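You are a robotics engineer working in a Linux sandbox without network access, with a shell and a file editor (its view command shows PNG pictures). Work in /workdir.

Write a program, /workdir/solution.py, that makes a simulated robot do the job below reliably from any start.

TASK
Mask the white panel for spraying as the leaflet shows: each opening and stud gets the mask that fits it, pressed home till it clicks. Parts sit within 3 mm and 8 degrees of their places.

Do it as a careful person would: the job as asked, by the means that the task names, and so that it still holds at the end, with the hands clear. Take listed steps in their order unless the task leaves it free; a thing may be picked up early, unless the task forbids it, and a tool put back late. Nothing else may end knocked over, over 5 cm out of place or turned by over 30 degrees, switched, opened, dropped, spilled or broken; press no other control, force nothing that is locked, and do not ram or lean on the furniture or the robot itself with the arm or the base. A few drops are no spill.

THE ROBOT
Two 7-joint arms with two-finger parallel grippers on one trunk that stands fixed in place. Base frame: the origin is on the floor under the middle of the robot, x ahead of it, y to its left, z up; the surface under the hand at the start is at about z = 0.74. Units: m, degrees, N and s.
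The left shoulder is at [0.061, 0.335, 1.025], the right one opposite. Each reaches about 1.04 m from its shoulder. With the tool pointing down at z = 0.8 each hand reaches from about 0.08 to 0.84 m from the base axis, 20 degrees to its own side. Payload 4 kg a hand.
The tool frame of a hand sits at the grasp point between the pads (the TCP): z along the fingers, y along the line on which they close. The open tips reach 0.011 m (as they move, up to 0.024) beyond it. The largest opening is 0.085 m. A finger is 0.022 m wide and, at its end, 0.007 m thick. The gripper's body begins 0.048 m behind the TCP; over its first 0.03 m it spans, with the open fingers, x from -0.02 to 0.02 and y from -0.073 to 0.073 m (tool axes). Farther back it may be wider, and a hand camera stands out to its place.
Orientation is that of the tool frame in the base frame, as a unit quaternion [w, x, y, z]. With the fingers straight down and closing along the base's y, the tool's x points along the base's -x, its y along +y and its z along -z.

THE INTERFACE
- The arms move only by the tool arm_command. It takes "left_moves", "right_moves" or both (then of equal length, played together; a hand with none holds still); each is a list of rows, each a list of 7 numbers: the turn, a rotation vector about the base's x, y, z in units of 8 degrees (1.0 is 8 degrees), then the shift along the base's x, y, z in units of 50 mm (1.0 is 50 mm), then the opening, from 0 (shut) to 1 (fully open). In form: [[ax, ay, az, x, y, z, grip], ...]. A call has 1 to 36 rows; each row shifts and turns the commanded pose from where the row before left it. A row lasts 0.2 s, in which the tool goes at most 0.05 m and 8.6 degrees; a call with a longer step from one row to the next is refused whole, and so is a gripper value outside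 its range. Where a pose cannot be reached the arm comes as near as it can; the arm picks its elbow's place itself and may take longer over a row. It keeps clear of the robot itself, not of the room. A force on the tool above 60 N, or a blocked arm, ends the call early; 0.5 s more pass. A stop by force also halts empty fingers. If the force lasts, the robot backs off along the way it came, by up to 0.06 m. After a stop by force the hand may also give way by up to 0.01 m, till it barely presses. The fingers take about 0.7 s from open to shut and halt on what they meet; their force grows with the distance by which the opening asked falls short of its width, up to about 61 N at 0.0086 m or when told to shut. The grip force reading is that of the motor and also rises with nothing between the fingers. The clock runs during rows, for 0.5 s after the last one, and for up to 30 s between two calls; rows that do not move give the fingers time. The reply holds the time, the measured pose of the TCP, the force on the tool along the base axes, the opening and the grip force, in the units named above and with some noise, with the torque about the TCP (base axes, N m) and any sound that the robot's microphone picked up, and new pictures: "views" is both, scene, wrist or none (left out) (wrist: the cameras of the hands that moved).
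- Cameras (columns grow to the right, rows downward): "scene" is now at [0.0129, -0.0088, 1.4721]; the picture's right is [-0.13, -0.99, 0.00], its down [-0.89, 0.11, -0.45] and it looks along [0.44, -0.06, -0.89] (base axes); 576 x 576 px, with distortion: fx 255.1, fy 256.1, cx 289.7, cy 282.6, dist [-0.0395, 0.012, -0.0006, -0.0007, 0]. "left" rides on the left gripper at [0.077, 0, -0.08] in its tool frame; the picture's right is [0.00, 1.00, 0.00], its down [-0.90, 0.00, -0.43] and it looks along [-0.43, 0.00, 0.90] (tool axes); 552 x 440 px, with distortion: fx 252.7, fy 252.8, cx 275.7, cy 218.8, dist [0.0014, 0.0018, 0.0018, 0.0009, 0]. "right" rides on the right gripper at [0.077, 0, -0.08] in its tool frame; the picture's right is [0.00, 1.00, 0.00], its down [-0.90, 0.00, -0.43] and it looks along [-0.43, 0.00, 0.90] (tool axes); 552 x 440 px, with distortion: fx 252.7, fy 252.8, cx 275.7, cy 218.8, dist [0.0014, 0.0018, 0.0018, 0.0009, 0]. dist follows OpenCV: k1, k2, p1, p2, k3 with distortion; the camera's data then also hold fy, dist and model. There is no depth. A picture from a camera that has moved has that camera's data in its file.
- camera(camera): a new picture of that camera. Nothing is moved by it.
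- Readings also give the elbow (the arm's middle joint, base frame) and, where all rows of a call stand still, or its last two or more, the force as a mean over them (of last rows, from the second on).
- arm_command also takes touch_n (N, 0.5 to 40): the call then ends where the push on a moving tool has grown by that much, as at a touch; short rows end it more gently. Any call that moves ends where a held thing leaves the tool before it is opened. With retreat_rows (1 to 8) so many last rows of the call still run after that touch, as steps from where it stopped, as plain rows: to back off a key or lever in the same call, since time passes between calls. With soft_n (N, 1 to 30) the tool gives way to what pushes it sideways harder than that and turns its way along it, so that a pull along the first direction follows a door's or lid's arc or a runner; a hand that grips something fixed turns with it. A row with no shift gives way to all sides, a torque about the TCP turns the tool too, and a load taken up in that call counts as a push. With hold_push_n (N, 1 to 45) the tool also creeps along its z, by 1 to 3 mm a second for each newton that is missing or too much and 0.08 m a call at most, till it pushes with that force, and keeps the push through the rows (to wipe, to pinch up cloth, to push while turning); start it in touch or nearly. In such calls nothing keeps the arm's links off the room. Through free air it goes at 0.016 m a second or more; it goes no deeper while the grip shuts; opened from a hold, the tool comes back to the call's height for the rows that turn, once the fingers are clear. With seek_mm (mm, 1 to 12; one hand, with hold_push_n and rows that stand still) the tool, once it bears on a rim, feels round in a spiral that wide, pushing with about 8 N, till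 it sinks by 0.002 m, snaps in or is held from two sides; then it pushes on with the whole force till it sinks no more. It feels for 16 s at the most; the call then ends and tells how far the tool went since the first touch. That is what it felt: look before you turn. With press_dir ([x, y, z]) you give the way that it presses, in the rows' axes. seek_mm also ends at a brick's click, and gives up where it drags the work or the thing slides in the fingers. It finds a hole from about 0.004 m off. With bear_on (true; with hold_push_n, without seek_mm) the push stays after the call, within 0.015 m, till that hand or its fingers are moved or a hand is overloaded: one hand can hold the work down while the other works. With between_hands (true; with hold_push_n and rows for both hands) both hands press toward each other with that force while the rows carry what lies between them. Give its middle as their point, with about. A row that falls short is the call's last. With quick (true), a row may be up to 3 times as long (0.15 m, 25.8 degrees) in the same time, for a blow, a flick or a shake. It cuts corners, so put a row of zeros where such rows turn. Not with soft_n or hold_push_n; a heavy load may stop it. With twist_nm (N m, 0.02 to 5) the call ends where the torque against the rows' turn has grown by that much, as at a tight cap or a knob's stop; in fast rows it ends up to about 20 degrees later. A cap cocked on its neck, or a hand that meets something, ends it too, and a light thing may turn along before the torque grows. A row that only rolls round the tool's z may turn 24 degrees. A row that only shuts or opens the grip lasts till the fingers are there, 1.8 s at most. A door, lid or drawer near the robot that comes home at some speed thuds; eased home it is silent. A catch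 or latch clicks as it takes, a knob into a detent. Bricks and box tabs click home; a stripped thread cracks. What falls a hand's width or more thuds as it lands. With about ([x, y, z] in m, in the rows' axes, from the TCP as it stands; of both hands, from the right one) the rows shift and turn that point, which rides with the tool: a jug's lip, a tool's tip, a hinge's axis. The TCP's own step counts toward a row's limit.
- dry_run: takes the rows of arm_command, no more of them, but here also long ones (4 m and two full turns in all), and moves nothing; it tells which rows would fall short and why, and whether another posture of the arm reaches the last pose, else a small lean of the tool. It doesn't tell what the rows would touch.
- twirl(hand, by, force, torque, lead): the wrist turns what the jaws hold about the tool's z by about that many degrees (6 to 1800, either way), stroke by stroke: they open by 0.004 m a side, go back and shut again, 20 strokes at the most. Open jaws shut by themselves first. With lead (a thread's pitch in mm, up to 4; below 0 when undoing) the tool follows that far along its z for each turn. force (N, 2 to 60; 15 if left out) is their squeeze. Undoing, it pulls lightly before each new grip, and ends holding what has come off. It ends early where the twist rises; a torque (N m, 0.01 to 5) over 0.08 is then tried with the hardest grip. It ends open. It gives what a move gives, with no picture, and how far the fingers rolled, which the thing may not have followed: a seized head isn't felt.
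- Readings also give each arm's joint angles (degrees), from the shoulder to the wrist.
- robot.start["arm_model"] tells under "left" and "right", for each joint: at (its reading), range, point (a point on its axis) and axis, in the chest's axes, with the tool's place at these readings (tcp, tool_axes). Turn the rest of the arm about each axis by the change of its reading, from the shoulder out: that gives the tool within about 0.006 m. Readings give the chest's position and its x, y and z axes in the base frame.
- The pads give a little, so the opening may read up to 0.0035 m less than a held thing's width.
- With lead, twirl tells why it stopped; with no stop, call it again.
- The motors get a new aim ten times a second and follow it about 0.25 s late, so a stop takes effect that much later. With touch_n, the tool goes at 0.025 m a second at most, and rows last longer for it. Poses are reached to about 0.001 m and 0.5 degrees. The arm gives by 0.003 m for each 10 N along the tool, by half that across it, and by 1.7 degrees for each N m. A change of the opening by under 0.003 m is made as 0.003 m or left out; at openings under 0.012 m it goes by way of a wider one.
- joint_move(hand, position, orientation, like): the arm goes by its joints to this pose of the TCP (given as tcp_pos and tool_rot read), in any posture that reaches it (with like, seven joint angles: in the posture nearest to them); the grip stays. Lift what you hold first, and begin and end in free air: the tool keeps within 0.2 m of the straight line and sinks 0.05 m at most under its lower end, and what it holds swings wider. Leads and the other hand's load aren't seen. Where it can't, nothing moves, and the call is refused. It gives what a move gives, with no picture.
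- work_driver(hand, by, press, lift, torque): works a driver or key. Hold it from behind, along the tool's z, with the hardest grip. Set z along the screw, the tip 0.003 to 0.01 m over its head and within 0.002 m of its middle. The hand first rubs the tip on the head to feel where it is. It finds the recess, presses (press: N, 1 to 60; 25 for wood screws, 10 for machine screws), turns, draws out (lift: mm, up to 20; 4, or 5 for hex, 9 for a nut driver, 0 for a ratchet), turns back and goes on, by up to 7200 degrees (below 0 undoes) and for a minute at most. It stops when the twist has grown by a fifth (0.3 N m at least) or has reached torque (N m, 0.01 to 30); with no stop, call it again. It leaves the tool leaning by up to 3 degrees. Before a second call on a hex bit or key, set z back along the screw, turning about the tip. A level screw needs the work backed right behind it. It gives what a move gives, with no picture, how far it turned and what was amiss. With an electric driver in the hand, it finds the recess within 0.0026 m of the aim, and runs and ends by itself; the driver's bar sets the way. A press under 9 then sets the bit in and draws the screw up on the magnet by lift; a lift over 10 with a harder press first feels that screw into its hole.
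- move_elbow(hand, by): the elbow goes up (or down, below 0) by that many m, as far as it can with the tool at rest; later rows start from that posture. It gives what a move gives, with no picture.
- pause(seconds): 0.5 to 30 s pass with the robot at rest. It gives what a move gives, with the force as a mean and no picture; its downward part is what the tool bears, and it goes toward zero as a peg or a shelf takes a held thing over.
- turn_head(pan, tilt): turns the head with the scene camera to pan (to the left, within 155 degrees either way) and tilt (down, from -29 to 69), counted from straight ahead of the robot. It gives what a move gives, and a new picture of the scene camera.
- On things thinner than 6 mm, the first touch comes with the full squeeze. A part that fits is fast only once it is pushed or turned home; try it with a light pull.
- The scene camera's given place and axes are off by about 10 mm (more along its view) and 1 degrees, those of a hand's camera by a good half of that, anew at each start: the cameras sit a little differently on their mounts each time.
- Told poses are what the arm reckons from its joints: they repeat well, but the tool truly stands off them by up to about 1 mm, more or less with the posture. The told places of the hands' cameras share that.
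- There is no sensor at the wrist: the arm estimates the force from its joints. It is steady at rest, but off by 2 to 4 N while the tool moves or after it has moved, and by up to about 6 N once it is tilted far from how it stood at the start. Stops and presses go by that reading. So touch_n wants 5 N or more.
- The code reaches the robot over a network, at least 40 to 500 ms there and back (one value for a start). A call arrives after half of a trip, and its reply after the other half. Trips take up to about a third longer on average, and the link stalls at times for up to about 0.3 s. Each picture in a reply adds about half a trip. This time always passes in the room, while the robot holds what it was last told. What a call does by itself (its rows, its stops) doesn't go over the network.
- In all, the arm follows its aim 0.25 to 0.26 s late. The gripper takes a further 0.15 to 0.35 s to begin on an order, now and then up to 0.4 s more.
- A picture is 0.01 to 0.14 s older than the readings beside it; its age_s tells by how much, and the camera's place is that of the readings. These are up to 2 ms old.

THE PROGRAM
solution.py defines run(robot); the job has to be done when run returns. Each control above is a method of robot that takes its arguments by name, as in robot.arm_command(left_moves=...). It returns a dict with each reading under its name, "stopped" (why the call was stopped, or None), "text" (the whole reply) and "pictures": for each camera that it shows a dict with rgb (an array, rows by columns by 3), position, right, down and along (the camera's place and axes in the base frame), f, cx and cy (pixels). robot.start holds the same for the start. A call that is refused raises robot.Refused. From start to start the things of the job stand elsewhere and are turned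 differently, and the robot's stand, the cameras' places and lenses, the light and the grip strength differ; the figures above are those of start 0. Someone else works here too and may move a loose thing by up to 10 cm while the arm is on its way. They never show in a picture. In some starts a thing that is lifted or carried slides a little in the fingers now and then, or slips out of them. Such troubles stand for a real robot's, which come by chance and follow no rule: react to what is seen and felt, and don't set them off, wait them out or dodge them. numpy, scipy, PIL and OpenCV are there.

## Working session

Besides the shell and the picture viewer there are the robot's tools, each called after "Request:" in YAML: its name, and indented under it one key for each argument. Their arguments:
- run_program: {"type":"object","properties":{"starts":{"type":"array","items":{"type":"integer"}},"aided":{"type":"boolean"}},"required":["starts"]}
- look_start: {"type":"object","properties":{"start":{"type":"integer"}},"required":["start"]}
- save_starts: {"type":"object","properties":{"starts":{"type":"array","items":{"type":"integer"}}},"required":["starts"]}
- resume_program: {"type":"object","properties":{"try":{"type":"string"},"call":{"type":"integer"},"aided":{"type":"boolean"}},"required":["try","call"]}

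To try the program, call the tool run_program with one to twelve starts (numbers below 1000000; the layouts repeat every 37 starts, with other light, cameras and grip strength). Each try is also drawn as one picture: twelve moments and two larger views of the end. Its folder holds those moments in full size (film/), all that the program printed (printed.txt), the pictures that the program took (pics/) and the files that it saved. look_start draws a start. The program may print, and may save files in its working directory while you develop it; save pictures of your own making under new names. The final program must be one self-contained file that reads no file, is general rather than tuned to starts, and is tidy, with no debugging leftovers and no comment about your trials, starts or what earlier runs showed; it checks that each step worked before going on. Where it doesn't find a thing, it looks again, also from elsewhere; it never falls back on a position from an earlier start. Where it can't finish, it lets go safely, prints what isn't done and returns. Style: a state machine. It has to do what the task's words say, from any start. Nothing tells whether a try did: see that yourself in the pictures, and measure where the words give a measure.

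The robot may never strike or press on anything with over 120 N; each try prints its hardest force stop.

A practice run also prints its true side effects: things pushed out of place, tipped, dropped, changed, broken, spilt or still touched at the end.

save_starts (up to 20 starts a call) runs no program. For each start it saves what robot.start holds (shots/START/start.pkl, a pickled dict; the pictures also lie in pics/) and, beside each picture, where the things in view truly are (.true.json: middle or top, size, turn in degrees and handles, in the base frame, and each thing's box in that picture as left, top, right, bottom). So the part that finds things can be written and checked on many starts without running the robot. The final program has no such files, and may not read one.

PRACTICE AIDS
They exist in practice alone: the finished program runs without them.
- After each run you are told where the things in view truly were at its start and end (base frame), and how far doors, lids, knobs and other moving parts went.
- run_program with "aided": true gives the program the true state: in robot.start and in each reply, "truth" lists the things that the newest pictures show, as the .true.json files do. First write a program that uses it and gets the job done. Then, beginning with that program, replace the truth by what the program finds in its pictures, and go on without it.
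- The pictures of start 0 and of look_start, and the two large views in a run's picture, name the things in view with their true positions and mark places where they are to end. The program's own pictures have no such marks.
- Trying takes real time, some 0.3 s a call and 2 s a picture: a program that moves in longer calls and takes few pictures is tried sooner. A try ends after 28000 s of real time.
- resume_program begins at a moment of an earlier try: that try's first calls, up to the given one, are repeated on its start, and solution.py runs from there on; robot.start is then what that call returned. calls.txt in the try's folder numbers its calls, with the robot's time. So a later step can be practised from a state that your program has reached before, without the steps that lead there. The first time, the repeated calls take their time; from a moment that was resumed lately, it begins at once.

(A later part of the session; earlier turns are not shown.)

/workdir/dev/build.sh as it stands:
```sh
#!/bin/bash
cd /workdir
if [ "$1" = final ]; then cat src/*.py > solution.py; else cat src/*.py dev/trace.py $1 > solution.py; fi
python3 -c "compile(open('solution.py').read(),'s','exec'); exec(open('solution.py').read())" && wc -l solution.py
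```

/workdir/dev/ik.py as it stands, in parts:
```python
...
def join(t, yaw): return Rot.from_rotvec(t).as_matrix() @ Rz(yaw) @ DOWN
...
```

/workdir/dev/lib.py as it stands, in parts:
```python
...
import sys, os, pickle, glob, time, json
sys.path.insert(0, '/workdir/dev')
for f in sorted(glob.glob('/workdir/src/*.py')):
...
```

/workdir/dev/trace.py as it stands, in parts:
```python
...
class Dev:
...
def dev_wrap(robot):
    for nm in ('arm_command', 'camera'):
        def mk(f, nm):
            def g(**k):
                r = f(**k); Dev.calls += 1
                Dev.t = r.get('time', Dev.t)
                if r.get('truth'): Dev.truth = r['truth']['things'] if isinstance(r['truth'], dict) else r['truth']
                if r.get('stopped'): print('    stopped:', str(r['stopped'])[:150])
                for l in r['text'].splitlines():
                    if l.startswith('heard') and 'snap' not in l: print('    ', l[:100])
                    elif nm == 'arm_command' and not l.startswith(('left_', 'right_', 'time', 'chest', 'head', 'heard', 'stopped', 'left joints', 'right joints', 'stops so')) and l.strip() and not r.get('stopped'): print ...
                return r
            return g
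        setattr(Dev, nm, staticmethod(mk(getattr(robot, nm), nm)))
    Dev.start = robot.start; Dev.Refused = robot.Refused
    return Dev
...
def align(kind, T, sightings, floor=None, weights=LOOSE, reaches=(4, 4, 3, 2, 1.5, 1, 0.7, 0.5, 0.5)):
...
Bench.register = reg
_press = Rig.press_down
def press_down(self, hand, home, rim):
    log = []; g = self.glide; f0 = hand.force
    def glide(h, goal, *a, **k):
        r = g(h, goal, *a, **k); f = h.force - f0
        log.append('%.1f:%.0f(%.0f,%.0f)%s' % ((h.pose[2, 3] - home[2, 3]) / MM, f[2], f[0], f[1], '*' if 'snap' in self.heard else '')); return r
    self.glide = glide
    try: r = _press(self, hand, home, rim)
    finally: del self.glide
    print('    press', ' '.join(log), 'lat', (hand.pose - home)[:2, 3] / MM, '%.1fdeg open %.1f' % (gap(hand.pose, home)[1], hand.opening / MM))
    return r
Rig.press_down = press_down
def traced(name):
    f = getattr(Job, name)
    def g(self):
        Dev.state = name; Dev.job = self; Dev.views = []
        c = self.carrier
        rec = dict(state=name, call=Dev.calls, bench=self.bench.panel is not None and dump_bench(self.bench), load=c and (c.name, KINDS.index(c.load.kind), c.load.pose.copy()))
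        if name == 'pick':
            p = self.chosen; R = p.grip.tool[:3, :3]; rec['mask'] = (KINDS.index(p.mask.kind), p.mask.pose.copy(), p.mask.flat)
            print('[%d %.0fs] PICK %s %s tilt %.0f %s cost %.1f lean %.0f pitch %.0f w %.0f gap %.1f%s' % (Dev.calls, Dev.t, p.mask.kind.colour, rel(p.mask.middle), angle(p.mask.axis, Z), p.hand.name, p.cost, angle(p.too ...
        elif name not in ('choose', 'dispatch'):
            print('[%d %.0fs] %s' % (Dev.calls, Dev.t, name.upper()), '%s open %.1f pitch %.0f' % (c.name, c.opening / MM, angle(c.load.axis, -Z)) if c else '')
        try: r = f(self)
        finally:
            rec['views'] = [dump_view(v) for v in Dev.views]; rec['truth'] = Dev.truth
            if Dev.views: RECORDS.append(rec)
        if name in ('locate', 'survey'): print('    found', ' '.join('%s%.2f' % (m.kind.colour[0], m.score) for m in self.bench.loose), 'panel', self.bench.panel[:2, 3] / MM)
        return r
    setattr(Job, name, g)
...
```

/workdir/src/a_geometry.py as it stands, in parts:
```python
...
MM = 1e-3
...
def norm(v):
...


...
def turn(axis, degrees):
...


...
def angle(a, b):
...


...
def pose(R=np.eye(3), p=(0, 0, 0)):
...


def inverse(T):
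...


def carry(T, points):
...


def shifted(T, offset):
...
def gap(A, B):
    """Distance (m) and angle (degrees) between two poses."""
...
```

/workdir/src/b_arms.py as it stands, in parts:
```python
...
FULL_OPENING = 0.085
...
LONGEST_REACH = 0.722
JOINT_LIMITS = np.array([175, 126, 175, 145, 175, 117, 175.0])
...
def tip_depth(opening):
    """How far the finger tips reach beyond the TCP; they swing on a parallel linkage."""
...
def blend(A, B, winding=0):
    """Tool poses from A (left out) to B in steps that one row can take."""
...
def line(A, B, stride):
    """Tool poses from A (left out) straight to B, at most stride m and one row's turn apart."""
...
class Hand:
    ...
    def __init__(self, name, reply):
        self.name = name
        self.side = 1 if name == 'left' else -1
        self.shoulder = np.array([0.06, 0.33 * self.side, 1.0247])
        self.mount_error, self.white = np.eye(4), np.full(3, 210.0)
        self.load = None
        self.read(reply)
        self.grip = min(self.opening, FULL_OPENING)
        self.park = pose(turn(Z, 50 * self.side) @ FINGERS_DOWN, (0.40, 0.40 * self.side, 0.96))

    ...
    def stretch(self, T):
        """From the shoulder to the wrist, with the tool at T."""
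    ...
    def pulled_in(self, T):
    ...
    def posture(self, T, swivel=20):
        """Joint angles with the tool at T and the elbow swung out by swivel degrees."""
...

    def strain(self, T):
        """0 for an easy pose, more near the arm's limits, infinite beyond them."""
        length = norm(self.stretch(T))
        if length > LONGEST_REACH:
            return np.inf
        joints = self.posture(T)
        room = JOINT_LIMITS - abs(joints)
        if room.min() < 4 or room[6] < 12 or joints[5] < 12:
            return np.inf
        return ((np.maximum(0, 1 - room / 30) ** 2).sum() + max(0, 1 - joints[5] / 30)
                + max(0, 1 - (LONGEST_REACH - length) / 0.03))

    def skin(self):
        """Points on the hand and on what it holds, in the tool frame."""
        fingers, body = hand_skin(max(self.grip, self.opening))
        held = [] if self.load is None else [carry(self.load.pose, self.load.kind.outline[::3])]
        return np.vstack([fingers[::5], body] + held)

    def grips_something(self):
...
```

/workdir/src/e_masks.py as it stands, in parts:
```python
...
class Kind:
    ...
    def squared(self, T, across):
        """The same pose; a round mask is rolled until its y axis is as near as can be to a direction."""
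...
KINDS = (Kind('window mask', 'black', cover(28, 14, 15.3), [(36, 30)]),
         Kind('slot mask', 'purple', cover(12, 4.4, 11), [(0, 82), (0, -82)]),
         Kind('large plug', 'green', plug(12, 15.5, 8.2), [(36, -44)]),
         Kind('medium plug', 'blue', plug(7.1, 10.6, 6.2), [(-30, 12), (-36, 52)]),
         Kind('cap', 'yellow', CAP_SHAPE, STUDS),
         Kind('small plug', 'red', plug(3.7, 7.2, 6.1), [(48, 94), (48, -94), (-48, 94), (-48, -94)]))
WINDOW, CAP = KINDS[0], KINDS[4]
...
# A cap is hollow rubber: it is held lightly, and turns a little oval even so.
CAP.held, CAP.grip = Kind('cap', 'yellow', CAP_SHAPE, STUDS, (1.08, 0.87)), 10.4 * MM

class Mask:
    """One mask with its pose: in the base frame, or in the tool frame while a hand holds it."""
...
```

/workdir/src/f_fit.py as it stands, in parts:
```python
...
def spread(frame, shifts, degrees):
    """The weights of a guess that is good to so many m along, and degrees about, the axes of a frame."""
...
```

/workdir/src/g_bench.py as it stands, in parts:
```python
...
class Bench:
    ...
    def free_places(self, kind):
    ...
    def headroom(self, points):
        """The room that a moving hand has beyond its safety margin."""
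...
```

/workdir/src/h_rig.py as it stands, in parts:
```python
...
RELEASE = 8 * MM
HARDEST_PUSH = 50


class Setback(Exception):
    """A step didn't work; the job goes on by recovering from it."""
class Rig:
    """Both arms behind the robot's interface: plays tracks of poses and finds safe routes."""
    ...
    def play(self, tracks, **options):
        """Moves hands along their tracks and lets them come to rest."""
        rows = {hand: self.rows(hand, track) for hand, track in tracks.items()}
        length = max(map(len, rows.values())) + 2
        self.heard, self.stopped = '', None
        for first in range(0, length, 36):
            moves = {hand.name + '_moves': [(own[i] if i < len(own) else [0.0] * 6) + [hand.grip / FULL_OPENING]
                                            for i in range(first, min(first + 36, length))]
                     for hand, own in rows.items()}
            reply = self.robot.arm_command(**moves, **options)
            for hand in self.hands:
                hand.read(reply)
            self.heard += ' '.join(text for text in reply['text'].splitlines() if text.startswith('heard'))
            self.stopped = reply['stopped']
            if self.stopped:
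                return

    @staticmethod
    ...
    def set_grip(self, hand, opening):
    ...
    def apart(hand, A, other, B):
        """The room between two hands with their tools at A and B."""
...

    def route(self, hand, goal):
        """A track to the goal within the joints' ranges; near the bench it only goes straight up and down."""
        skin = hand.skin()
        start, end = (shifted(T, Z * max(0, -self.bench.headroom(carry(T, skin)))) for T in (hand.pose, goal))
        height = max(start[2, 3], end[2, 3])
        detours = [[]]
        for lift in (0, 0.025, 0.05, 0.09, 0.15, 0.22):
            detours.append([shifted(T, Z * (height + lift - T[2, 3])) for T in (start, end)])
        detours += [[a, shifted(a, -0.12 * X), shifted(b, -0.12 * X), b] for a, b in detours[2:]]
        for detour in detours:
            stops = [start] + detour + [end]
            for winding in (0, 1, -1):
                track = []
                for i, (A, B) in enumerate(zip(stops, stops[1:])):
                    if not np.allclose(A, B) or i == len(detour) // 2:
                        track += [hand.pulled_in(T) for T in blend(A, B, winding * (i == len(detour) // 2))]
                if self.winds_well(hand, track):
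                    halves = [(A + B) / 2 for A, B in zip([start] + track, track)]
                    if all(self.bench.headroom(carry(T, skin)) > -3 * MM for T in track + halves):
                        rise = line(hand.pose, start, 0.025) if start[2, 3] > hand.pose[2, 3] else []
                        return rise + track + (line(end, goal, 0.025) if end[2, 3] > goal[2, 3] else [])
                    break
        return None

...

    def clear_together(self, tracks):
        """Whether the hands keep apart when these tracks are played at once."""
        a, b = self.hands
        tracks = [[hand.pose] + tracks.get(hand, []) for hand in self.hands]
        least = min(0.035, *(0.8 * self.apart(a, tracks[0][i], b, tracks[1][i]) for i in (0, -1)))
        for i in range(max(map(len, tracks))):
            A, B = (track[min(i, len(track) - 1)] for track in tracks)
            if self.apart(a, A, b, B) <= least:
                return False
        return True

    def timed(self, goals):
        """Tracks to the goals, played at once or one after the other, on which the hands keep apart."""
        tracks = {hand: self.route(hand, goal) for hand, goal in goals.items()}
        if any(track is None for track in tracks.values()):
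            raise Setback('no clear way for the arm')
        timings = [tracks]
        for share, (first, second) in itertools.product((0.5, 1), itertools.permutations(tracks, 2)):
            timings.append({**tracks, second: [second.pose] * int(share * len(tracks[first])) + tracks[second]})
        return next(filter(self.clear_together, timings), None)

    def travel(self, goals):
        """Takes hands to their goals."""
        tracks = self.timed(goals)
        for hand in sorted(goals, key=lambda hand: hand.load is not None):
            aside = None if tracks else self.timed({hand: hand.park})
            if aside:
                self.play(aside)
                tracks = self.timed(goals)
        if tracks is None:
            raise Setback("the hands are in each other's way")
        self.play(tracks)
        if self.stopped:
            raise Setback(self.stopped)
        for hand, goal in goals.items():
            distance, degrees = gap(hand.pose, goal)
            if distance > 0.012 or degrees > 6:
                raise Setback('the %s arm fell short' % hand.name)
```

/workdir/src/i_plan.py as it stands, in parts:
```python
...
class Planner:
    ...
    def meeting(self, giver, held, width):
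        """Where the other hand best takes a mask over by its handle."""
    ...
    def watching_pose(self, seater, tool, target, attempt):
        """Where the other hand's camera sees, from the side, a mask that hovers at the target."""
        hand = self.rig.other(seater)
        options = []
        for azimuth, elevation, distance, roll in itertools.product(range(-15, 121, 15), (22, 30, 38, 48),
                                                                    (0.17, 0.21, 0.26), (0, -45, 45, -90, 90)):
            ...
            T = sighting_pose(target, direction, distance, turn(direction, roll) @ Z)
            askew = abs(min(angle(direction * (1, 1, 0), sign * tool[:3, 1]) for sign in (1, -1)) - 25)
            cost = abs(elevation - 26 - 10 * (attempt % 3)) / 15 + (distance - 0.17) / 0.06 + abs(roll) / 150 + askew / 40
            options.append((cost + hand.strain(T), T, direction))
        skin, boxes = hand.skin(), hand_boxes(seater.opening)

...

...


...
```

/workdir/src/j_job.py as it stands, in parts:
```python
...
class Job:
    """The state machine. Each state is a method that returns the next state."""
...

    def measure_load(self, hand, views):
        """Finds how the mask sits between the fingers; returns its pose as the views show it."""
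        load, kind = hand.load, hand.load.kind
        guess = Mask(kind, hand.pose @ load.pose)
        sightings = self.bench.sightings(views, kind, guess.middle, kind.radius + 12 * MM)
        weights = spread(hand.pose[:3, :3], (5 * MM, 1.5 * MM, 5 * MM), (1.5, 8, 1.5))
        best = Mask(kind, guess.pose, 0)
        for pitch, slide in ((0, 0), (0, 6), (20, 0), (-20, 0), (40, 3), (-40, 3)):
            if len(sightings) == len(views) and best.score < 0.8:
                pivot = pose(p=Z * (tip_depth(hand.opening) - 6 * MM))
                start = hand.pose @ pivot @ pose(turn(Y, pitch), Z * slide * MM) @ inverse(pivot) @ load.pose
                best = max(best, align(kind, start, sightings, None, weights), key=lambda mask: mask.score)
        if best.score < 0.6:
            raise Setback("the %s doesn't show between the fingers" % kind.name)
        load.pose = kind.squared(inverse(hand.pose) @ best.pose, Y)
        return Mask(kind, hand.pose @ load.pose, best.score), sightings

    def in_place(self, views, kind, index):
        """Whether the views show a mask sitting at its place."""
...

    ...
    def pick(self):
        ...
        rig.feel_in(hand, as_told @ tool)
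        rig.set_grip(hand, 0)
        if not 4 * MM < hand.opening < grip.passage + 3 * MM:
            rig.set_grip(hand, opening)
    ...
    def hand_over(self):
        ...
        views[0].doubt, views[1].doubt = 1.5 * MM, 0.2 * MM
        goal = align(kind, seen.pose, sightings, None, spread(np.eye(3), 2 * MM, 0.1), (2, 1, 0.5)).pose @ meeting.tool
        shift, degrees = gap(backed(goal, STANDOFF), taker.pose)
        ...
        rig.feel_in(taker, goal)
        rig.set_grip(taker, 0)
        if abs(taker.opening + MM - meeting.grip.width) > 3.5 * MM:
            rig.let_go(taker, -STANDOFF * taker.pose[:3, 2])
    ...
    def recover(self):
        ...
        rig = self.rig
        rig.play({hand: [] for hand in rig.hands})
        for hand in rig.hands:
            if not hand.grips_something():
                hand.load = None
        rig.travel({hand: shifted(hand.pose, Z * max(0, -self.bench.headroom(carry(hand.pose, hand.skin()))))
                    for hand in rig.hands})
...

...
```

```bash
cd /workdir; cat > dev/ed.py <<'E'
def sub(f, a, b):
    f = '/workdir/src/' + [x for x in __import__('os').listdir('/workdir/src') if x.startswith(f)][0] if len(f) == 1 else f
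    s = open(f).read(); assert s.count(a) == 1, (f, s.count(a), a); open(f, 'w').write(s.replace(a, b))
def between(f, a, b, new):
    """replaces from the start of a up to the start of b (or to the end)"""
    f = '/workdir/src/' + [x for x in __import__('os').listdir('/workdir/src') if x.startswith(f)][0] if len(f) == 1 else f
    s = open(f).read(); assert s.count(a) == 1, (f, s.count(a), a); i = s.index(a); j = s.index(b, i + 1) if b else len(s)
    open(f, 'w').write(s[:i] + new + s[j:])
E
python3 - <<'E'
import sys; sys.path.insert(0,'/workdir/dev')
from ed import *
between('b', '    def strain(self, T):', '    def skin(self):', '''    def leeway(self, T):
        """The degrees that each joint has left at T, and those that keep the wrist from flipping over."""
        joints = self.posture(T)
        flip = joints[5] * (1 if abs(joints[4]) < 90 else abs(np.sin(np.radians(joints[4]))))
        return np.append(JOINT_LIMITS - abs(joints), flip)

    def strain(self, T):
        """0 for an easy pose, more near the arm's limits, infinite beyond them."""
        spare = LONGEST_REACH - norm(self.stretch(T))
        room = self.leeway(T) if spare >= 0 else np.zeros(8)
        if room.min() < 4 or room[6:].min() < 13:
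            return np.inf
        return (np.maximum(0, 1 - room / 30) ** 2).sum() + max(0, 1 - spare / 0.03)

''')
sub('b', '''        self.load = None
        self.read(reply)''', '''        self.load, self.stuck = None, False
        self.read(reply)''')
sub('h', '''            reply = self.robot.arm_command(**moves, **options)
            for hand in self.hands:
                hand.read(reply)
            self.heard += ' '.join(text for text in reply['text'].splitlines() if text.startswith('heard'))
            self.stopped = reply['stopped']
            if self.stopped:
                return
''', '''            self.read(self.robot.arm_command(**moves, **options))
            if self.stopped or any(hand.stuck for hand in self.hands):
                return

    def read(self, reply):
        for hand in self.hands:
            hand.read(reply)
            hand.stuck = hand.name + ' hand out of reach' in reply['text']
        self.heard += ' '.join(text for text in reply['text'].splitlines() if text.startswith('heard'))
        self.stopped = reply['stopped']
''')
between('h', '    def route(self, hand, goal):', '    def clear_together', '''    def routes(self, hand, goal):
        """Tracks to the goal, the most direct first; near the bench they only go straight up and down."""
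        skin = hand.skin()
        start, end = (shifted(T, Z * max(0, -self.bench.headroom(carry(T, skin)))) for T in (hand.pose, goal))
        rise = line(hand.pose, start, 0.025) if start[2, 3] > hand.pose[2, 3] else []
        descent = line(end, goal, 0.025) if end[2, 3] > goal[2, 3] else []
        lifts = (0, 0.025, 0.05, 0.09, 0.15, 0.22)
        for aside, lifts in ((0, (None,) + lifts), (0.14 * hand.side * Y, lifts), (-0.12 * X, lifts), (0, lifts[4:])):
            for lift in lifts:
                height = max(start[2, 3], end[2, 3]) + (lift or 0)
                a, b = (T if lift is None else shifted(T, Z * (height - T[2, 3])) for T in (start, end))
                track = self.track_through(hand, [start, a, shifted(a, aside), shifted(b, aside), b, end])
                halves = [(A + B) / 2 for A, B in zip([start] + track, track)]
                if track and all(self.bench.headroom(carry(T, skin)) > -3 * MM for T in track + halves):
                    yield rise + track + descent
                    break

    @staticmethod
    def track_through(hand, stops):
        """A track through six stops that turns the way round which the wrist can follow; empty if there is none."""
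        for winding in (0, 1, -1):
            track = [hand.pulled_in(T) for i, (A, B) in enumerate(zip(stops, stops[1:]))
                     if i == 2 or not np.allclose(A, B) for T in blend(A, B, winding * (i == 2))]
            rolls = np.array([hand.joints] + [hand.posture(T) for T in track])[:, [4, 6]].sum(1)
            if abs(rolls[0] + ((np.diff(rolls) + 180) % 360 - 180).sum() - rolls[-1]) < 90:
                least = np.minimum(hand.leeway(stops[0]) - 2, (0,) * 7 + (9,))
                return track if all((hand.leeway(T) > least).all() for T in track) else []
        return []

''')
between('h', '    def timed(self, goals):', None, '''    def timed(self, goals):
        """Tracks to the goals, played at once or one after the other, on which the hands keep apart."""
        for count in (1, 4):
            choices = [list(itertools.islice(self.routes(hand, goal), count)) for hand, goal in goals.items()]
            for choice in itertools.product(*choices):
                tracks = dict(zip(goals, choice))
                timings = [{**tracks, second: [second.pose] * int(share * len(tracks[first])) + tracks[second]}
                           for share in (0.5, 1) for first, second in itertools.permutations(tracks, 2)]
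                for timing in filter(self.clear_together, [tracks] + timings):
                    return timing
        return None

    def travel(self, goals):
        """Takes hands to their goals; if there is no direct way, then by way of their parks."""
        for detour in [{}] + [{hand: hand.park} for hand in sorted(goals, key=lambda hand: hand.load is not None)]:
            aside = detour and self.timed(detour)
            if aside:
                self.play(aside)
            tracks = None if aside and self.stopped else self.timed(goals)
            if tracks:
                self.play(tracks)
            if (aside or tracks) and self.stopped:
                raise Setback(self.stopped)
            misses = np.array([gap(hand.pose, goal) for hand, goal in goals.items()])
            if tracks and (misses < (0.012, 6)).all():
                return
        raise Setback('no clear way for the arms')

    def unwind(self, hand):
        """Takes an arm whose wrist has flipped, or is at its end, by its joints to its usual posture."""
        self.glide(hand, shifted(hand.pose, (-0.05, 0, max(0.02, 0.98 - hand.pose[2, 3]))))
        goal = shifted(hand.park, 0.08 * Z)
        x, y, z, w = Rotation.from_matrix(goal[:3, :3]).as_quat().tolist()
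        self.read(self.robot.joint_move(hand=hand.name, position=goal[:3, 3].tolist(), orientation=[w, x, y, z],
                                        like=hand.posture(goal).tolist()))
''')
# job: light grips, held shape, tight prior first
sub('j', '''        rig.set_grip(hand, 0)
        if not 4 * MM < hand.opening < grip.passage + 3 * MM:''', '''        rig.set_grip(hand, kind.grip)
        if not hand.grips_something() or hand.opening > grip.passage + 3 * MM:''')
sub('j', '''        rig.set_grip(taker, 0)
        if abs(taker.opening + MM - meeting.grip.width) > 3.5 * MM:''', '''        rig.set_grip(taker, kind.grip)
        if not taker.grips_something() or abs(taker.opening + MM - meeting.grip.width) > 3.5 * MM:''')
between('j', '    def measure_load(self, hand, views):', '    def in_place', '''    def measure_load(self, hand, views):
        """Finds how the mask sits between the fingers; returns its pose as the views show it, and the sightings."""
        load, kind = hand.load, hand.load.kind.held
        guess = Mask(kind, hand.pose @ load.pose)
        sightings = self.bench.sightings(views, kind, guess.middle, kind.radius + 12 * MM)
        pivot = pose(p=Z * (tip_depth(hand.opening) - 6 * MM))
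        best = Mask(kind, guess.pose, 0)
        for pitch, slide, doubt in ((0, 0, 2), (0, 0, 8), (0, 6, 8), (20, 0, 8), (-20, 0, 8), (40, 3, 8), (-40, 3, 8)):
            if len(sightings) == len(views) and best.score < (0.9 if (pitch, slide) == (0, 0) else 0.78):
                start = hand.pose @ pivot @ pose(turn(Y, pitch), Z * slide * MM) @ inverse(pivot) @ load.pose
                fit = align(kind, start, sightings, None, spread(hand.pose[:3, :3], (5 * MM, MM, 5 * MM), (1, doubt, 1)))
                best = fit if fit.score > best.score + 0.015 else best
        if best.score < 0.6:
            raise Setback("the %s doesn't show between the fingers" % kind.name)
        load.pose = kind.squared(inverse(hand.pose) @ best.pose, Y)
        return Mask(kind, hand.pose @ load.pose, best.score), sightings

''')
sub('j', "goal = align(kind, seen.pose, sightings,", "goal = align(kind.held, seen.pose, sightings,")
sub('j', '''        rig.play({hand: [] for hand in rig.hands})
        for hand in rig.hands:
            if not hand.grips_something():
                hand.load = None
''', '''        for hand in [hand for hand in rig.hands if hand.stuck or hand.joints[5] < 0]:
            rig.unwind(hand)
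        rig.play({hand: [] for hand in rig.hands})
        for hand in rig.hands:
            if not hand.grips_something():
                hand.load = None
''')
sub('i', '''            askew = abs(min(angle(direction * (1, 1, 0), sign * tool[:3, 1]) for sign in (1, -1)) - 25)
''', '''            askew = abs(min(angle(direction * (1, 1, 0), sign * tool[:3, 1]) for sign in (1, -1)) - 25)
            askew += 4 * max(0, askew - 25)
''')
E
sed -i "s/for nm in ('arm_command', 'camera'):/for nm in ('arm_command', 'camera', 'joint_move'):/" dev/trace.py
cat > dev/e3.py <<'E'

# experiment: built-in seek
ONLY = [KINDS[i] for i in (0, 4, 5)]
Job.next_kind = property(lambda self: next((k for k in ONLY if self.bench.free_places(k)), None))
def press_down(self, hand, home, rim):
    f0 = hand.force; cap = hand.load is not None and hand.load.kind is CAP
    def push(F, n=8, **o):
        self.heard = ''
        r = self.robot.arm_command(**{hand.name + '_moves': [[0] * 6 + [hand.grip / FULL_OPENING]] * n}, hold_push_n=F, press_dir=[0, 0, -1], **o); self.read(r)
        print('    push', F, o, 't %.0f' % Dev.t, 'at', (hand.pose - home)[:3, 3] / MM, 'F', hand.force - f0, 'open %.1f' % (hand.opening / MM), self.heard)
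        return 'snap' in self.heard
    if cap:
        c = push(9, seek_mm=4)
        if not c and hand.pose[2, 3] - home[2, 3] < 9 * MM:
            self.set_grip(hand, 0); c = push(25) or push(42)
    else:
        c = push(25, seek_mm=3) or push(45)
    short = hand.pose[2, 3] - home[2, 3]
    self.play({hand: []}); print('    after', (hand.pose - home)[:3, 3] / MM, 'F', hand.force - f0)
    return c, short
Rig.press_down = press_down
E
dev/build.sh dev/e3.py
```

```text
2169 solution.py
```

Request:
run_program:
  starts: [2]
  aided: true

```text
start 2: the program crashed; ended at 116 s after 54 calls; force stops 0; side effects: mk stud is still touched; picture: runs/013_start2/film.png
truly, at the start (base frame, m): window mask middle [0.397, 0.103, 0.755], turned 58.0 degrees; slot mask middle [0.611, 0.196, 0.748], turned 74.0 degrees; slot mask middle [0.743, 0.172, 0.748], turned -60.0 degrees; large masking plug middle [0.419, -0.273, 0.757], turned -31.0 degrees; medium masking plug middle [0.479, -0.07, 0.749], turned 41.0 degrees; medium masking plug middle [0.404, -0.36, 0.749], turned -127.0 degrees; masking cap middle [0.423, -0.112, 0.746], turned -151.0 degrees; masking cap middle [0.629, -0.392, 0.746], turned -93.0 degrees; masking cap middle [0.562, -0.285, 0.76], turned -21.0 degrees; small masking plug middle [0.684, 0.214, 0.747], turned 6.0 degrees; small masking plug middle [0.45, -0.157, 0.747], turned -63.0 degrees; small masking plug middle [0.503, 0.197, 0.747], turned -42.0 degrees; small masking plug middle [0.483, 0.025, 0.747], turned 126.0 degrees; sample cover middle [0.485, 0.36, 0.755], turned 0.0 degrees; leaflet middle [0.789, -0.145, 0.873], turned -90.0 degrees
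truly, at the end (base frame, m): window mask middle [0.611, -0.07, 0.79], turned -90.0 degrees; slot mask middle [0.611, 0.196, 0.748], turned 74.0 degrees; slot mask middle [0.743, 0.172, 0.748], turned -60.0 degrees; large masking plug middle [0.419, -0.273, 0.757], turned -31.0 degrees; medium masking plug middle [0.479, -0.07, 0.749], turned 41.0 degrees; medium masking plug middle [0.404, -0.36, 0.749], turned -127.0 degrees; masking cap middle [0.476, -0.091, 0.851], turned -94.0 degrees; masking cap middle [0.629, -0.392, 0.746], turned -93.0 degrees; masking cap middle [0.562, -0.285, 0.76], turned -21.0 degrees; small masking plug middle [0.684, 0.214, 0.747], turned 6.0 degrees; small masking plug middle [0.45, -0.157, 0.747], turned -63.0 degrees; small masking plug middle [0.503, 0.197, 0.747], turned -42.0 degrees; small masking plug middle [0.483, 0.025, 0.747], turned 126.0 degrees; leaflet middle [0.789, -0.145, 0.873], turned -90.0 degrees; retaining ring middle [0.49, -0.51, 0.748], turned 90.0 degrees; sample cover middle [0.485, 0.36, 0.755], turned 0.0 degrees
truly, parts that move: brown mailer right inner wall turns from 90 (shut) to 0 (open) degrees: 0 at the start, 0 to 0 on the way, 0 at the end; brown mailer right wall top turns from 90 (shut) to 0 (open) degrees: 0 at the start, 0 to 0 on the way, 0 at the end
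86 panel [575.1 -99.4]
[19 22s] PICK black [-178  203   16] tilt 0 left cost 0.6 lean 0 pitch 0 w 11 gap 4.0 
    reg 71 [-0.1 -0.8 -0.3  5.1 -0.  -3.1]
    fit 0.95 d [-0.3 -1.2  0.1] 0.0deg terr [-0.7 -1.4 -0. ] 0
[27 46s] SEAT left open 11.2 pitch 1
    reg 181 [-0.8  0.1 -0.4 -0.6 -3.8 -2.7]
    reg 339 [ 2.   1.5 -0.4  0.  -0.  -0.6]
    fit 0.89 d [ 0.3 -1.6 -1.2] 0.9deg terr [ 0.8  1.  -0.9] 1
    fit 0.88 d [ 0.3 -1.6 -1.2] 0.9deg terr [ 0.8  1.  -0.9] 1
    text: the left tool went since the first touch: [0.0005, 0.0007, -0.0003]
    push 25 {'seek_mm': 3} t 81 at [0.5 0.7 1.8] F [11.4 -8.6  1.5] open 12.0 
    push 45 {} t 83 at [1.  0.3 0.3] F [-4.   1.5 45.2] open 12.0 heard: snap
    after [1.  0.4 0.3] F [-3.8  2.  45.8]
    fit 0.96 d [ 0.4 -0.1  0.2] 0.3deg terr [ 0.4  0.7 -0.8] 0
[42 88s] PICK yellow [-151  -12    7] tilt 90 right cost 1.6 lean 0 pitch 90 w 13 gap 4.0 hollow 0.29
    reg 109 [ 0.8  1.1  1.  -1.3 -1.1 -0.7]
    fit 0.94 d [0.1 0.2 0. ] 0.0deg terr [0.8 0.9 0.2] -0
    hollow 0.86
[51 109s] HAND_OVER right open 11.6 pitch 90
END calls 54 sim 116 real 124 seated 1
Traceback (most recent call last):
  File "solution.py", line 2146, in run
    try: Job(dev_wrap(robot)).run()
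         ~~~~~~~~~~~~~~~~~~~~~~~~^^
  File "solution.py", line 1702, in run
    state = getattr(self, state.name.lower())()
  File "solution.py", line 2135, in g
    try: r = f(self)
             ~^^^^^^
  File "solution.py", line 1888, in hand_over
    seen, sightings = self.measure_load(giver, views)
                      ~~~~~~~~~~~~~~~~~^^^^^^^^^^^^^^
  File "solution.py", line 1785, in measure_load
    fit = align(kind, start, sightings, None, spread(hand.pose[:3, :3], (5 * MM, MM, 5 * MM), (1, doubt, 1)))
  File "solution.py", line 2099, in align
    print('    fit %.2f d %s %.1fdeg %s' % (m.score, (m.middle - g.middle) / MM, angle(m.axis, g.axis), terr(m))); dev_overlay(m, sightings, Dev.state)
                                                                                                        ~~~~^^^
  File "solution.py", line 2061, in terr
    c = [o for o in Dev.truth if NAME.get(o['name']) == KINDS.index(m.kind)]
                                                        ~~~~~~~~~~~^^^^^^^^
ValueError: tuple.index(x): x not in tuple
```

```bash
cd /workdir; sed -i 's/== KINDS.index(m.kind)\]/== [k.name for k in KINDS].index(m.kind.name)]/' dev/trace.py; ls runs/013_start2 runs/013_start2/film | head -40
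```

```text
runs/013_start2:
calls.txt
film
film.png
fits0.png
pics
printed.txt
records.pkl
solution.py

runs/013_start2/film:
00_0s.png
01_7s.png
02_22s.png
03_36s.png
04_43s.png
05_55s.png
06_81s.png
07_86s.png
08_98s.png
09_103s.png
10_116s.png
11_116s.png
```

View /workdir/runs/013_start2/film.png

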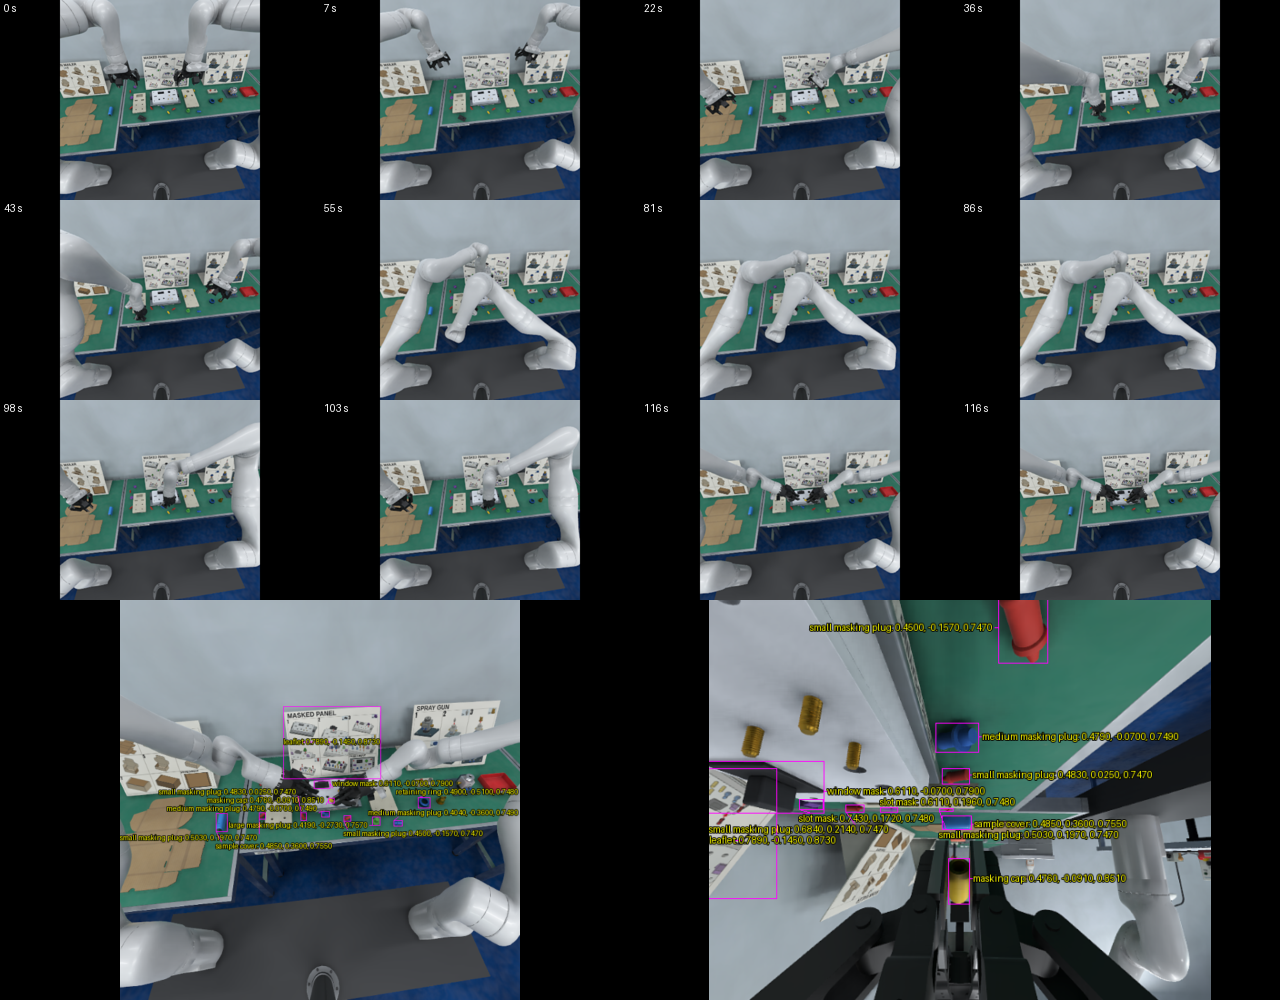

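```bash
cd /workdir; python3 - <<'E'
import sys; sys.path.insert(0,'/workdir/dev')
from ed import *
between('h', '    def press_down(self, hand, home, rim):', '    @staticmethod\n    def apart', '''    def push(self, hand, force, **options):
        """Bears straight down with so many newtons; returns whether something clicked."""
        self.play({hand: [hand.pose] * 7}, hold_push_n=force, press_dir=[0, 0, -1], **options)
        return 'snap' in self.heard or 'click' in self.heard

    def press_down(self, hand, home, rim):
        """Presses towards a tool pose, ever harder until a click, then eases off.

        While the tool is more than rim above that pose, it only feels round for the way in.
        Returns whether it clicked, and how far above the pose the tool came to a halt.
        """
        def short():
            return hand.pose[2, 3] - home[2, 3]

        clicked = self.push(hand, FEELING_PUSH)
        if not clicked and short() > rim:
            clicked = self.push(hand, FEELING_PUSH, seek_mm=4)
        if not clicked and short() <= rim and hand.grip > 0:
            self.set_grip(hand, 0)
        for force in PUSHES:
            if not clicked and -6 * MM < short() <= rim:
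                clicked = self.push(hand, force)
        halt = short()
        self.push(hand, 3)
        return clicked, halt

''')
sub('h', 'HARDEST_PUSH = 50\n', 'FEELING_PUSH, PUSHES = 8, (22, 34, 45)\n')
sub('e', '10.4 * MM', '9.9 * MM')
between('/workdir/dev/trace.py', '_press = Rig.press_down', 'def traced', '''_press = Rig.press_down
def press_down(self, hand, home, rim):
    log = []; g = self.push; f0 = hand.force
    def push(h, F, **k):
        r = g(h, F, **k); f = h.force - f0; d = (h.pose - home)[:3, 3] / MM
        log.append('%s%d:%.1f[%.1f,%.1f] %.0f(%.0f,%.0f) o%.1f%s' % ('S' * bool(k), F, d[2], d[0], d[1], f[2], f[0], f[1], h.opening / MM, '*' * r)); return r
    self.push = push
    try: r = _press(self, hand, home, rim)
    finally: del self.push
    print('    press', ' | '.join(log))
    return r
Rig.press_down = press_down
''')
E
cat > dev/e3.py <<'E'

ONLY = [KINDS[i] for i in (4, 5)]
Job.next_kind = property(lambda self: next((k for k in ONLY if self.bench.free_places(k)), None))
E
dev/build.sh dev/e3.py
```

```text
2156 solution.py
```

Request:
run_program:
  starts: [2,13]
  aided: true

```text
start 2: the program ran to its end; ended at 833 s after 465 calls; force stops 0; side effects: none; picture: runs/014_start2/film.png
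truly, at the start (base frame, m): window mask middle [0.397, 0.103, 0.755], turned 58.0 degrees; slot mask middle [0.611, 0.196, 0.748], turned 74.0 degrees; slot mask middle [0.743, 0.172, 0.748], turned -60.0 degrees; large masking plug middle [0.419, -0.273, 0.757], turned -31.0 degrees; medium masking plug middle [0.479, -0.07, 0.749], turned 41.0 degrees; medium masking plug middle [0.404, -0.36, 0.749], turned -127.0 degrees; masking cap middle [0.423, -0.112, 0.746], turned -151.0 degrees; masking cap middle [0.629, -0.392, 0.746], turned -93.0 degrees; masking cap middle [0.562, -0.285, 0.76], turned -21.0 degrees; small masking plug middle [0.684, 0.214, 0.747], turned 6.0 degrees; small masking plug middle [0.45, -0.157, 0.747], turned -63.0 degrees; small masking plug middle [0.503, 0.197, 0.747], turned -42.0 degrees; small masking plug middle [0.483, 0.025, 0.747], turned 126.0 degrees; sample cover middle [0.485, 0.36, 0.755], turned 0.0 degrees; leaflet middle [0.789, -0.145, 0.873], turned -90.0 degrees
truly, at the end (base frame, m): window mask middle [0.397, 0.103, 0.755], turned 58.0 degrees; slot mask middle [0.611, 0.196, 0.748], turned 74.0 degrees; slot mask middle [0.743, 0.172, 0.748], turned -60.0 degrees; large masking plug middle [0.419, -0.273, 0.757], turned -31.0 degrees; medium masking plug middle [0.477, -0.067, 0.749], turned 104.0 degrees; medium masking plug middle [0.404, -0.36, 0.749], turned -127.0 degrees; masking cap middle [0.529, -0.124, 0.794], turned -170.0 degrees; masking cap middle [0.529, -0.158, 0.794], turned -171.0 degrees; masking cap middle [0.567, -0.138, 0.794], turned -170.0 degrees; small masking plug middle [0.623, -0.194, 0.79], turned -33.0 degrees; small masking plug middle [0.623, -0.006, 0.79], turned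 -151.0 degrees; small masking plug middle [0.527, -0.006, 0.79], turned -17.0 degrees; small masking plug middle [0.527, -0.194, 0.79], turned 163.0 degrees; sample cover middle [0.485, 0.36, 0.755], turned 0.0 degrees; brown mailer right inner wall middle [0.365, 0.443, 0.741], turned to 0.0 degrees (shut 90.0, open 0.0); brown mailer right wall top middle [0.365, 0.475, 0.741], turned to 0.0 degrees (shut 90.0, open 0.0)
truly, parts that move: brown mailer right inner wall turns from 90 (shut) to 0 (open) degrees: 0 at the start, 0 to 0 on the way, 0 at the end; brown mailer right wall top turns from 90 (shut) to 0 (open) degrees: 0 at the start, 0 to 0 on the way, 0 at the end
2 left cost 1.4 lean 2 pitch 90 w 14 gap 4.0 
    reg 73 [-0.6 -2.1 -0.8 -1.7 -2.4  0.6]
    fit 0.92 d [ 0.4 -0.6  0. ] 0.1deg terr [-0.1  0.7 -0.2] -0
[367 651s] HAND_OVER left open 13.6 pitch 90
    fit 0.91 d [-1.  -1.  -1.3] 2.6deg terr [-0.5  0.5 -3. ] 0
[377 670s] SEAT right open 12.0 pitch 0
    reg 232 [ 0.5  0.1  0.3  0.9 -1.1 -1.3]
    reg 235 [-1.1 -0.4 -0.9 -1.4  1.3 -0.4]
    fit 0.94 d [ 2.6 -0.5  1.8] 0.8deg terr [ 0.2  0.7 -0.7] 1
    press 8:1.4[0.3,-0.0] 9(-4,-2) o12.4 | 22:0.4[-0.0,0.3] 22(-9,-3) o12.4* | 3:0.5[0.1,0.2] 4(-1,0) o12.4
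    fit 0.93 d [ 0.1 -0.1  0. ] 0.3deg terr [ 0.3  0.6 -1.1] 0
[390 694s] PICK red [-72 297   8] tilt 92 left cost 2.2 lean 2 pitch 90 w 14 gap 2.5 
    reg 46 [-1.2 -0.3 -1.1  0.8 -1.7 -1. ]
    fit 0.93 d [-0.3  0.2 -0. ] 0.3deg terr [-0.5  0.7 -0.2] -0
[398 709s] HAND_OVER left open 13.2 pitch 90
    fit 0.90 d [-1.3 -0.4 -1.5] 1.3deg terr [-0.9 -0.1 -3.5] 0
    fit 0.89 d [-1.3 -0.5 -1.7] 1.8deg terr [-0.9 -0.2 -3.7] 1
[406 726s] SEAT right open 11.6 pitch 0
    reg 216 [-0.  -0.   0.3  1.   0.2 -1.8]
    reg 237 [-0.8 -0.5 -0.4 -0.9 -0.  -0.4]
    fit 0.96 d [ 2.2 -1.4  2. ] 0.1deg terr [ 0.2  0.6 -0.1] -1
    press 8:1.8[0.5,0.1] 8(-4,-1) o12.4 | 22:0.8[-0.1,0.2] 24(-8,-5) o12.4* | 3:0.9[0.0,0.1] 4(-2,0) o12.4
    fit 0.95 d [ 0.  -0.1 -0.3] 0.2deg terr [-0.   0.4 -1.4] 0
[421 752s] PICK red [-92 125   7] tilt 92 left cost 1.3 lean 0 pitch 92 w 34 gap 4.0 MOVE 
    reg 102 [-1.2 -1.1 -0.4 -1.5 -1.2 -3. ]
    fit 0.92 d [-0.2 -0.4  0. ] 0.6deg terr [-0.5  0.1 -0.2] -1
[429 767s] SET_DOWN left open 32.4 pitch 92
[433 775s] PICK red [-120   90    8] tilt 92 left cost 1.4 lean 2 pitch 90 w 14 gap 4.0 
    reg 114 [-1.4 -2.  -0.5 -2.7 -0.3 -1.8]
    fit 0.91 d [ 0.6 -1.  -0. ] 1.7deg terr [ 0.5 -0.2 -0.2] -0
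[441 789s] HAND_OVER left open 13.2 pitch 90
    fit 0.82 d [-1.3  1.1 -0.3] 2.2deg terr [-0.4  0.1  0.3] 1
    fit 0.82 d [-1.2  1.8 -0.2] 3.3deg terr [-0.3  0.9  0.3] 2
[449 803s] SEAT right open 11.6 pitch 0
    reg 240 [ 0.5  0.2  0.6 -0.2 -0.9 -0.8]
    reg 229 [-1.  -0.6 -1.1 -1.7  0.2 -0.8]
    fit 0.93 d [ 1.2 -0.3 -0.4] 2.2deg terr [-0.2  1.1 -0.8] 0
    press 8:1.5[0.3,0.3] 8(-3,-1) o12.4 | 22:0.4[-0.0,0.4] 22(-7,-2) o12.4* | 3:0.4[-0.0,0.4] 3(-2,-0) o12.4
    fit 0.93 d [-0.  0.  0.] 0.2deg terr [ 0.2  0.6 -1.2] 0
[460 823s] INSPECT 
[464 830s] FINISH 
not done: 1 x window mask
not done: 2 x slot mask
not done: 1 x large plug
not done: 2 x medium plug
END calls 465 sim 833 real 970 seated 7

start 13: the program ran to its end; ended at 630 s after 323 calls; force stops 0; side effects: none; picture: runs/014_start13/film.png
truly, at the start (base frame, m): window mask middle [0.412, 0.062, 0.755], turned 92.0 degrees; slot mask middle [0.663, 0.275, 0.748], turned 49.0 degrees; slot mask middle [0.51, 0.29, 0.748], turned 161.0 degrees; large masking plug middle [0.417, -0.148, 0.757], turned 131.0 degrees; medium masking plug middle [0.482, -0.046, 0.749], turned 143.0 degrees; medium masking plug middle [0.737, -0.24, 0.749], turned -3.0 degrees; masking cap middle [0.476, -0.13, 0.746], turned 75.0 degrees; masking cap middle [0.706, -0.324, 0.746], turned -17.0 degrees; masking cap middle [0.509, -0.356, 0.746], turned -118.0 degrees; small masking plug middle [0.477, 0.032, 0.747], turned -152.0 degrees; small masking plug middle [0.397, -0.079, 0.747], turned -99.0 degrees; small masking plug middle [0.412, 0.141, 0.747], turned 151.0 degrees; small masking plug middle [0.478, 0.106, 0.747], turned -15.0 degrees; sample cover middle [0.485, 0.41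, 0.755], turned 0.0 degrees; retaining ring middle [0.49, -0.46, 0.748], turned 90.0 degrees; clogged nozzle middle [0.6, -0.487, 0.762], turned 90.0 degrees
truly, at the end (base frame, m): window mask middle [0.412, 0.062, 0.755], turned 92.0 degrees; slot mask middle [0.663, 0.275, 0.748], turned 49.0 degrees; slot mask middle [0.51, 0.29, 0.748], turned 161.0 degrees; large masking plug middle [0.417, -0.148, 0.757], turned 131.0 degrees; medium masking plug middle [0.482, -0.046, 0.749], turned 143.0 degrees; medium masking plug middle [0.737, -0.24, 0.749], turned -3.0 degrees; masking cap middle [0.529, -0.074, 0.794], turned 16.0 degrees; masking cap middle [0.567, -0.088, 0.794], turned 35.0 degrees; masking cap middle [0.529, -0.108, 0.794], turned -52.0 degrees; small masking plug middle [0.527, 0.044, 0.79], turned 41.0 degrees; small masking plug middle [0.623, 0.044, 0.79], turned -139.0 degrees; small masking plug middle [0.623, -0.144, 0.79], turned 153.0 degrees; small masking plug middle [0.527, -0.144, 0.79], turned 44.0 degrees; sample cover middle [0.485, 0.41, 0.755], turned 0.0 degrees; retaining ring middle [0.49, -0.46, 0.748], turned 90.0 degrees; brown mailer right inner wall middle [0.365, 0.493, 0.741], turned to 0.0 degrees (shut 90.0, open 0.0)
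truly, parts that move: brown mailer right inner wall turns from 90 (shut) to 0 (open) degrees: 0 at the start, 0 to 0 on the way, 0 at the end; brown mailer right wall top turns from 90 (shut) to 0 (open) degrees: 0 at the start, 0 to 0 on the way, 0 at the end; brown mailer right outer wall turns from 90 (shut) to 0 (open) degrees: -0 at the start, -0 to -0 on the way, -0 at the end
1.0deg terr [-1.4  2.5 -0.1] -1
    fit 0.81 d [-0.7 -0.5 -1.2] 2.3deg terr [-1.4  1.  -0.1] 1
[229 440s] SEAT left open 12.1 pitch 10
    reg 232 [ 0.2 -0.4 -0.  -1.7  0.4  0.9]
    reg 323 [ 1.7 -2.4 -0.1 -1.6  1.3  1.5]
    fit 0.92 d [ 1.3  0.9 -2.5] 2.0deg terr [-0.3 -0.7 -0.2] 1
    press 8:1.5[-0.1,-0.4] 7(-2,1) o12.4 | 22:0.4[-0.9,-0.0] 22(-8,4) o12.4* | 3:0.5[-0.7,0.2] 2(-3,0) o12.4
    fit 0.94 d [ 0.1 -0.1 -0.3] 0.2deg terr [ 0.5 -0.3 -1.5] 0
[245 472s] PICK red [-97 156   8] tilt 92 left cost 1.1 lean 0 pitch 92 w 34 gap 4.0 MOVE 
    text: right hand out of reach, approached as far as the arm can: row 16 (row 16: joint 6, 7 at its end (1 is at the shoulder); short by 0.019 m and 6.0 degrees)
    text: right hand out of reach, approached as far as the arm can: row 1 (row 1: joint 6, 7 at its end (1 is at the shoulder); short by 0.023 m and 8.0 degrees)
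    text: right hand out of reach, approached as far as the arm can: row 1 (row 1: joint 6, 7 at its end (1 is at the shoulder); short by 0.023 m and 8.0 degrees)
    text: right hand out of reach, approached as far as the arm can: row 1 (row 1: joint 6, 7 at its end (1 is at the shoulder); short by 0.023 m and 8.0 degrees)
pick: no clear way for the arms
[250 485s] RECOVER 
[254 499s] SURVEY 
    found b0.92 p0.89 p0.90 g0.94 b0.89 b0.89 r0.86 panel [575.3 -50.2]
[273 522s] PICK red [-97 156   8] tilt 92 left cost 1.2 lean 0 pitch 92 w 34 gap 4.0 MOVE 
    reg 58 [-0.5  0.5 -0.1  3.2 -0.1 -0.5]
    fit 0.91 d [ 0.1 -0.1  0. ] 0.8deg terr [ 0.2 -0.2 -0.2] -0
[281 548s] SET_DOWN left open 32.4 pitch 92
[285 559s] PICK red [-160   30    8] tilt 92 right cost 1.4 lean 2 pitch 90 w 14 gap 4.0 
    reg 9 [ 0.5 -0.8 -0.   0.5  0.8  1.1]
    fit 0.90 d [-1.6  2.4 -0. ] 0.5deg terr [-0.3  0.7 -0.2] -1
[293 575s] HAND_OVER right open 13.7 pitch 90
    fit 0.80 d [-0.7  2.5 -0.8] 1.2deg terr [-1.1  3.6  0.5] -0
    fit 0.81 d [-0.8  0.4 -0.9] 2.8deg terr [-1.1  1.5  0.5] 1
[303 594s] SEAT left open 11.5 pitch 10
    reg 181 [ 0.  -0.3 -0.2 -0.4  1.   0.4]
    reg 223 [ 0.9 -0.1 -0.8 -1.   0.3  1.1]
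    fit 0.95 d [ 2.6  1.7 -4. ] 1.0deg terr [ 0.6  0.6 -1.1] -0
    press 8:1.2[0.3,0.2] 7(-1,1) o12.1 | 22:-0.0[-0.3,0.2] 21(-6,6) o12.1* | 3:0.1[-0.1,0.4] 3(-0,-0) o12.1
    fit 0.94 d [ 0.1  0.2 -0.3] 0.2deg terr [ 0.3  0.  -1.6] 0
[318 620s] INSPECT 
[322 627s] FINISH 
not done: 1 x window mask
not done: 2 x slot mask
not done: 1 x large plug
not done: 2 x medium plug
END calls 323 sim 630 real 692 seated 7
```

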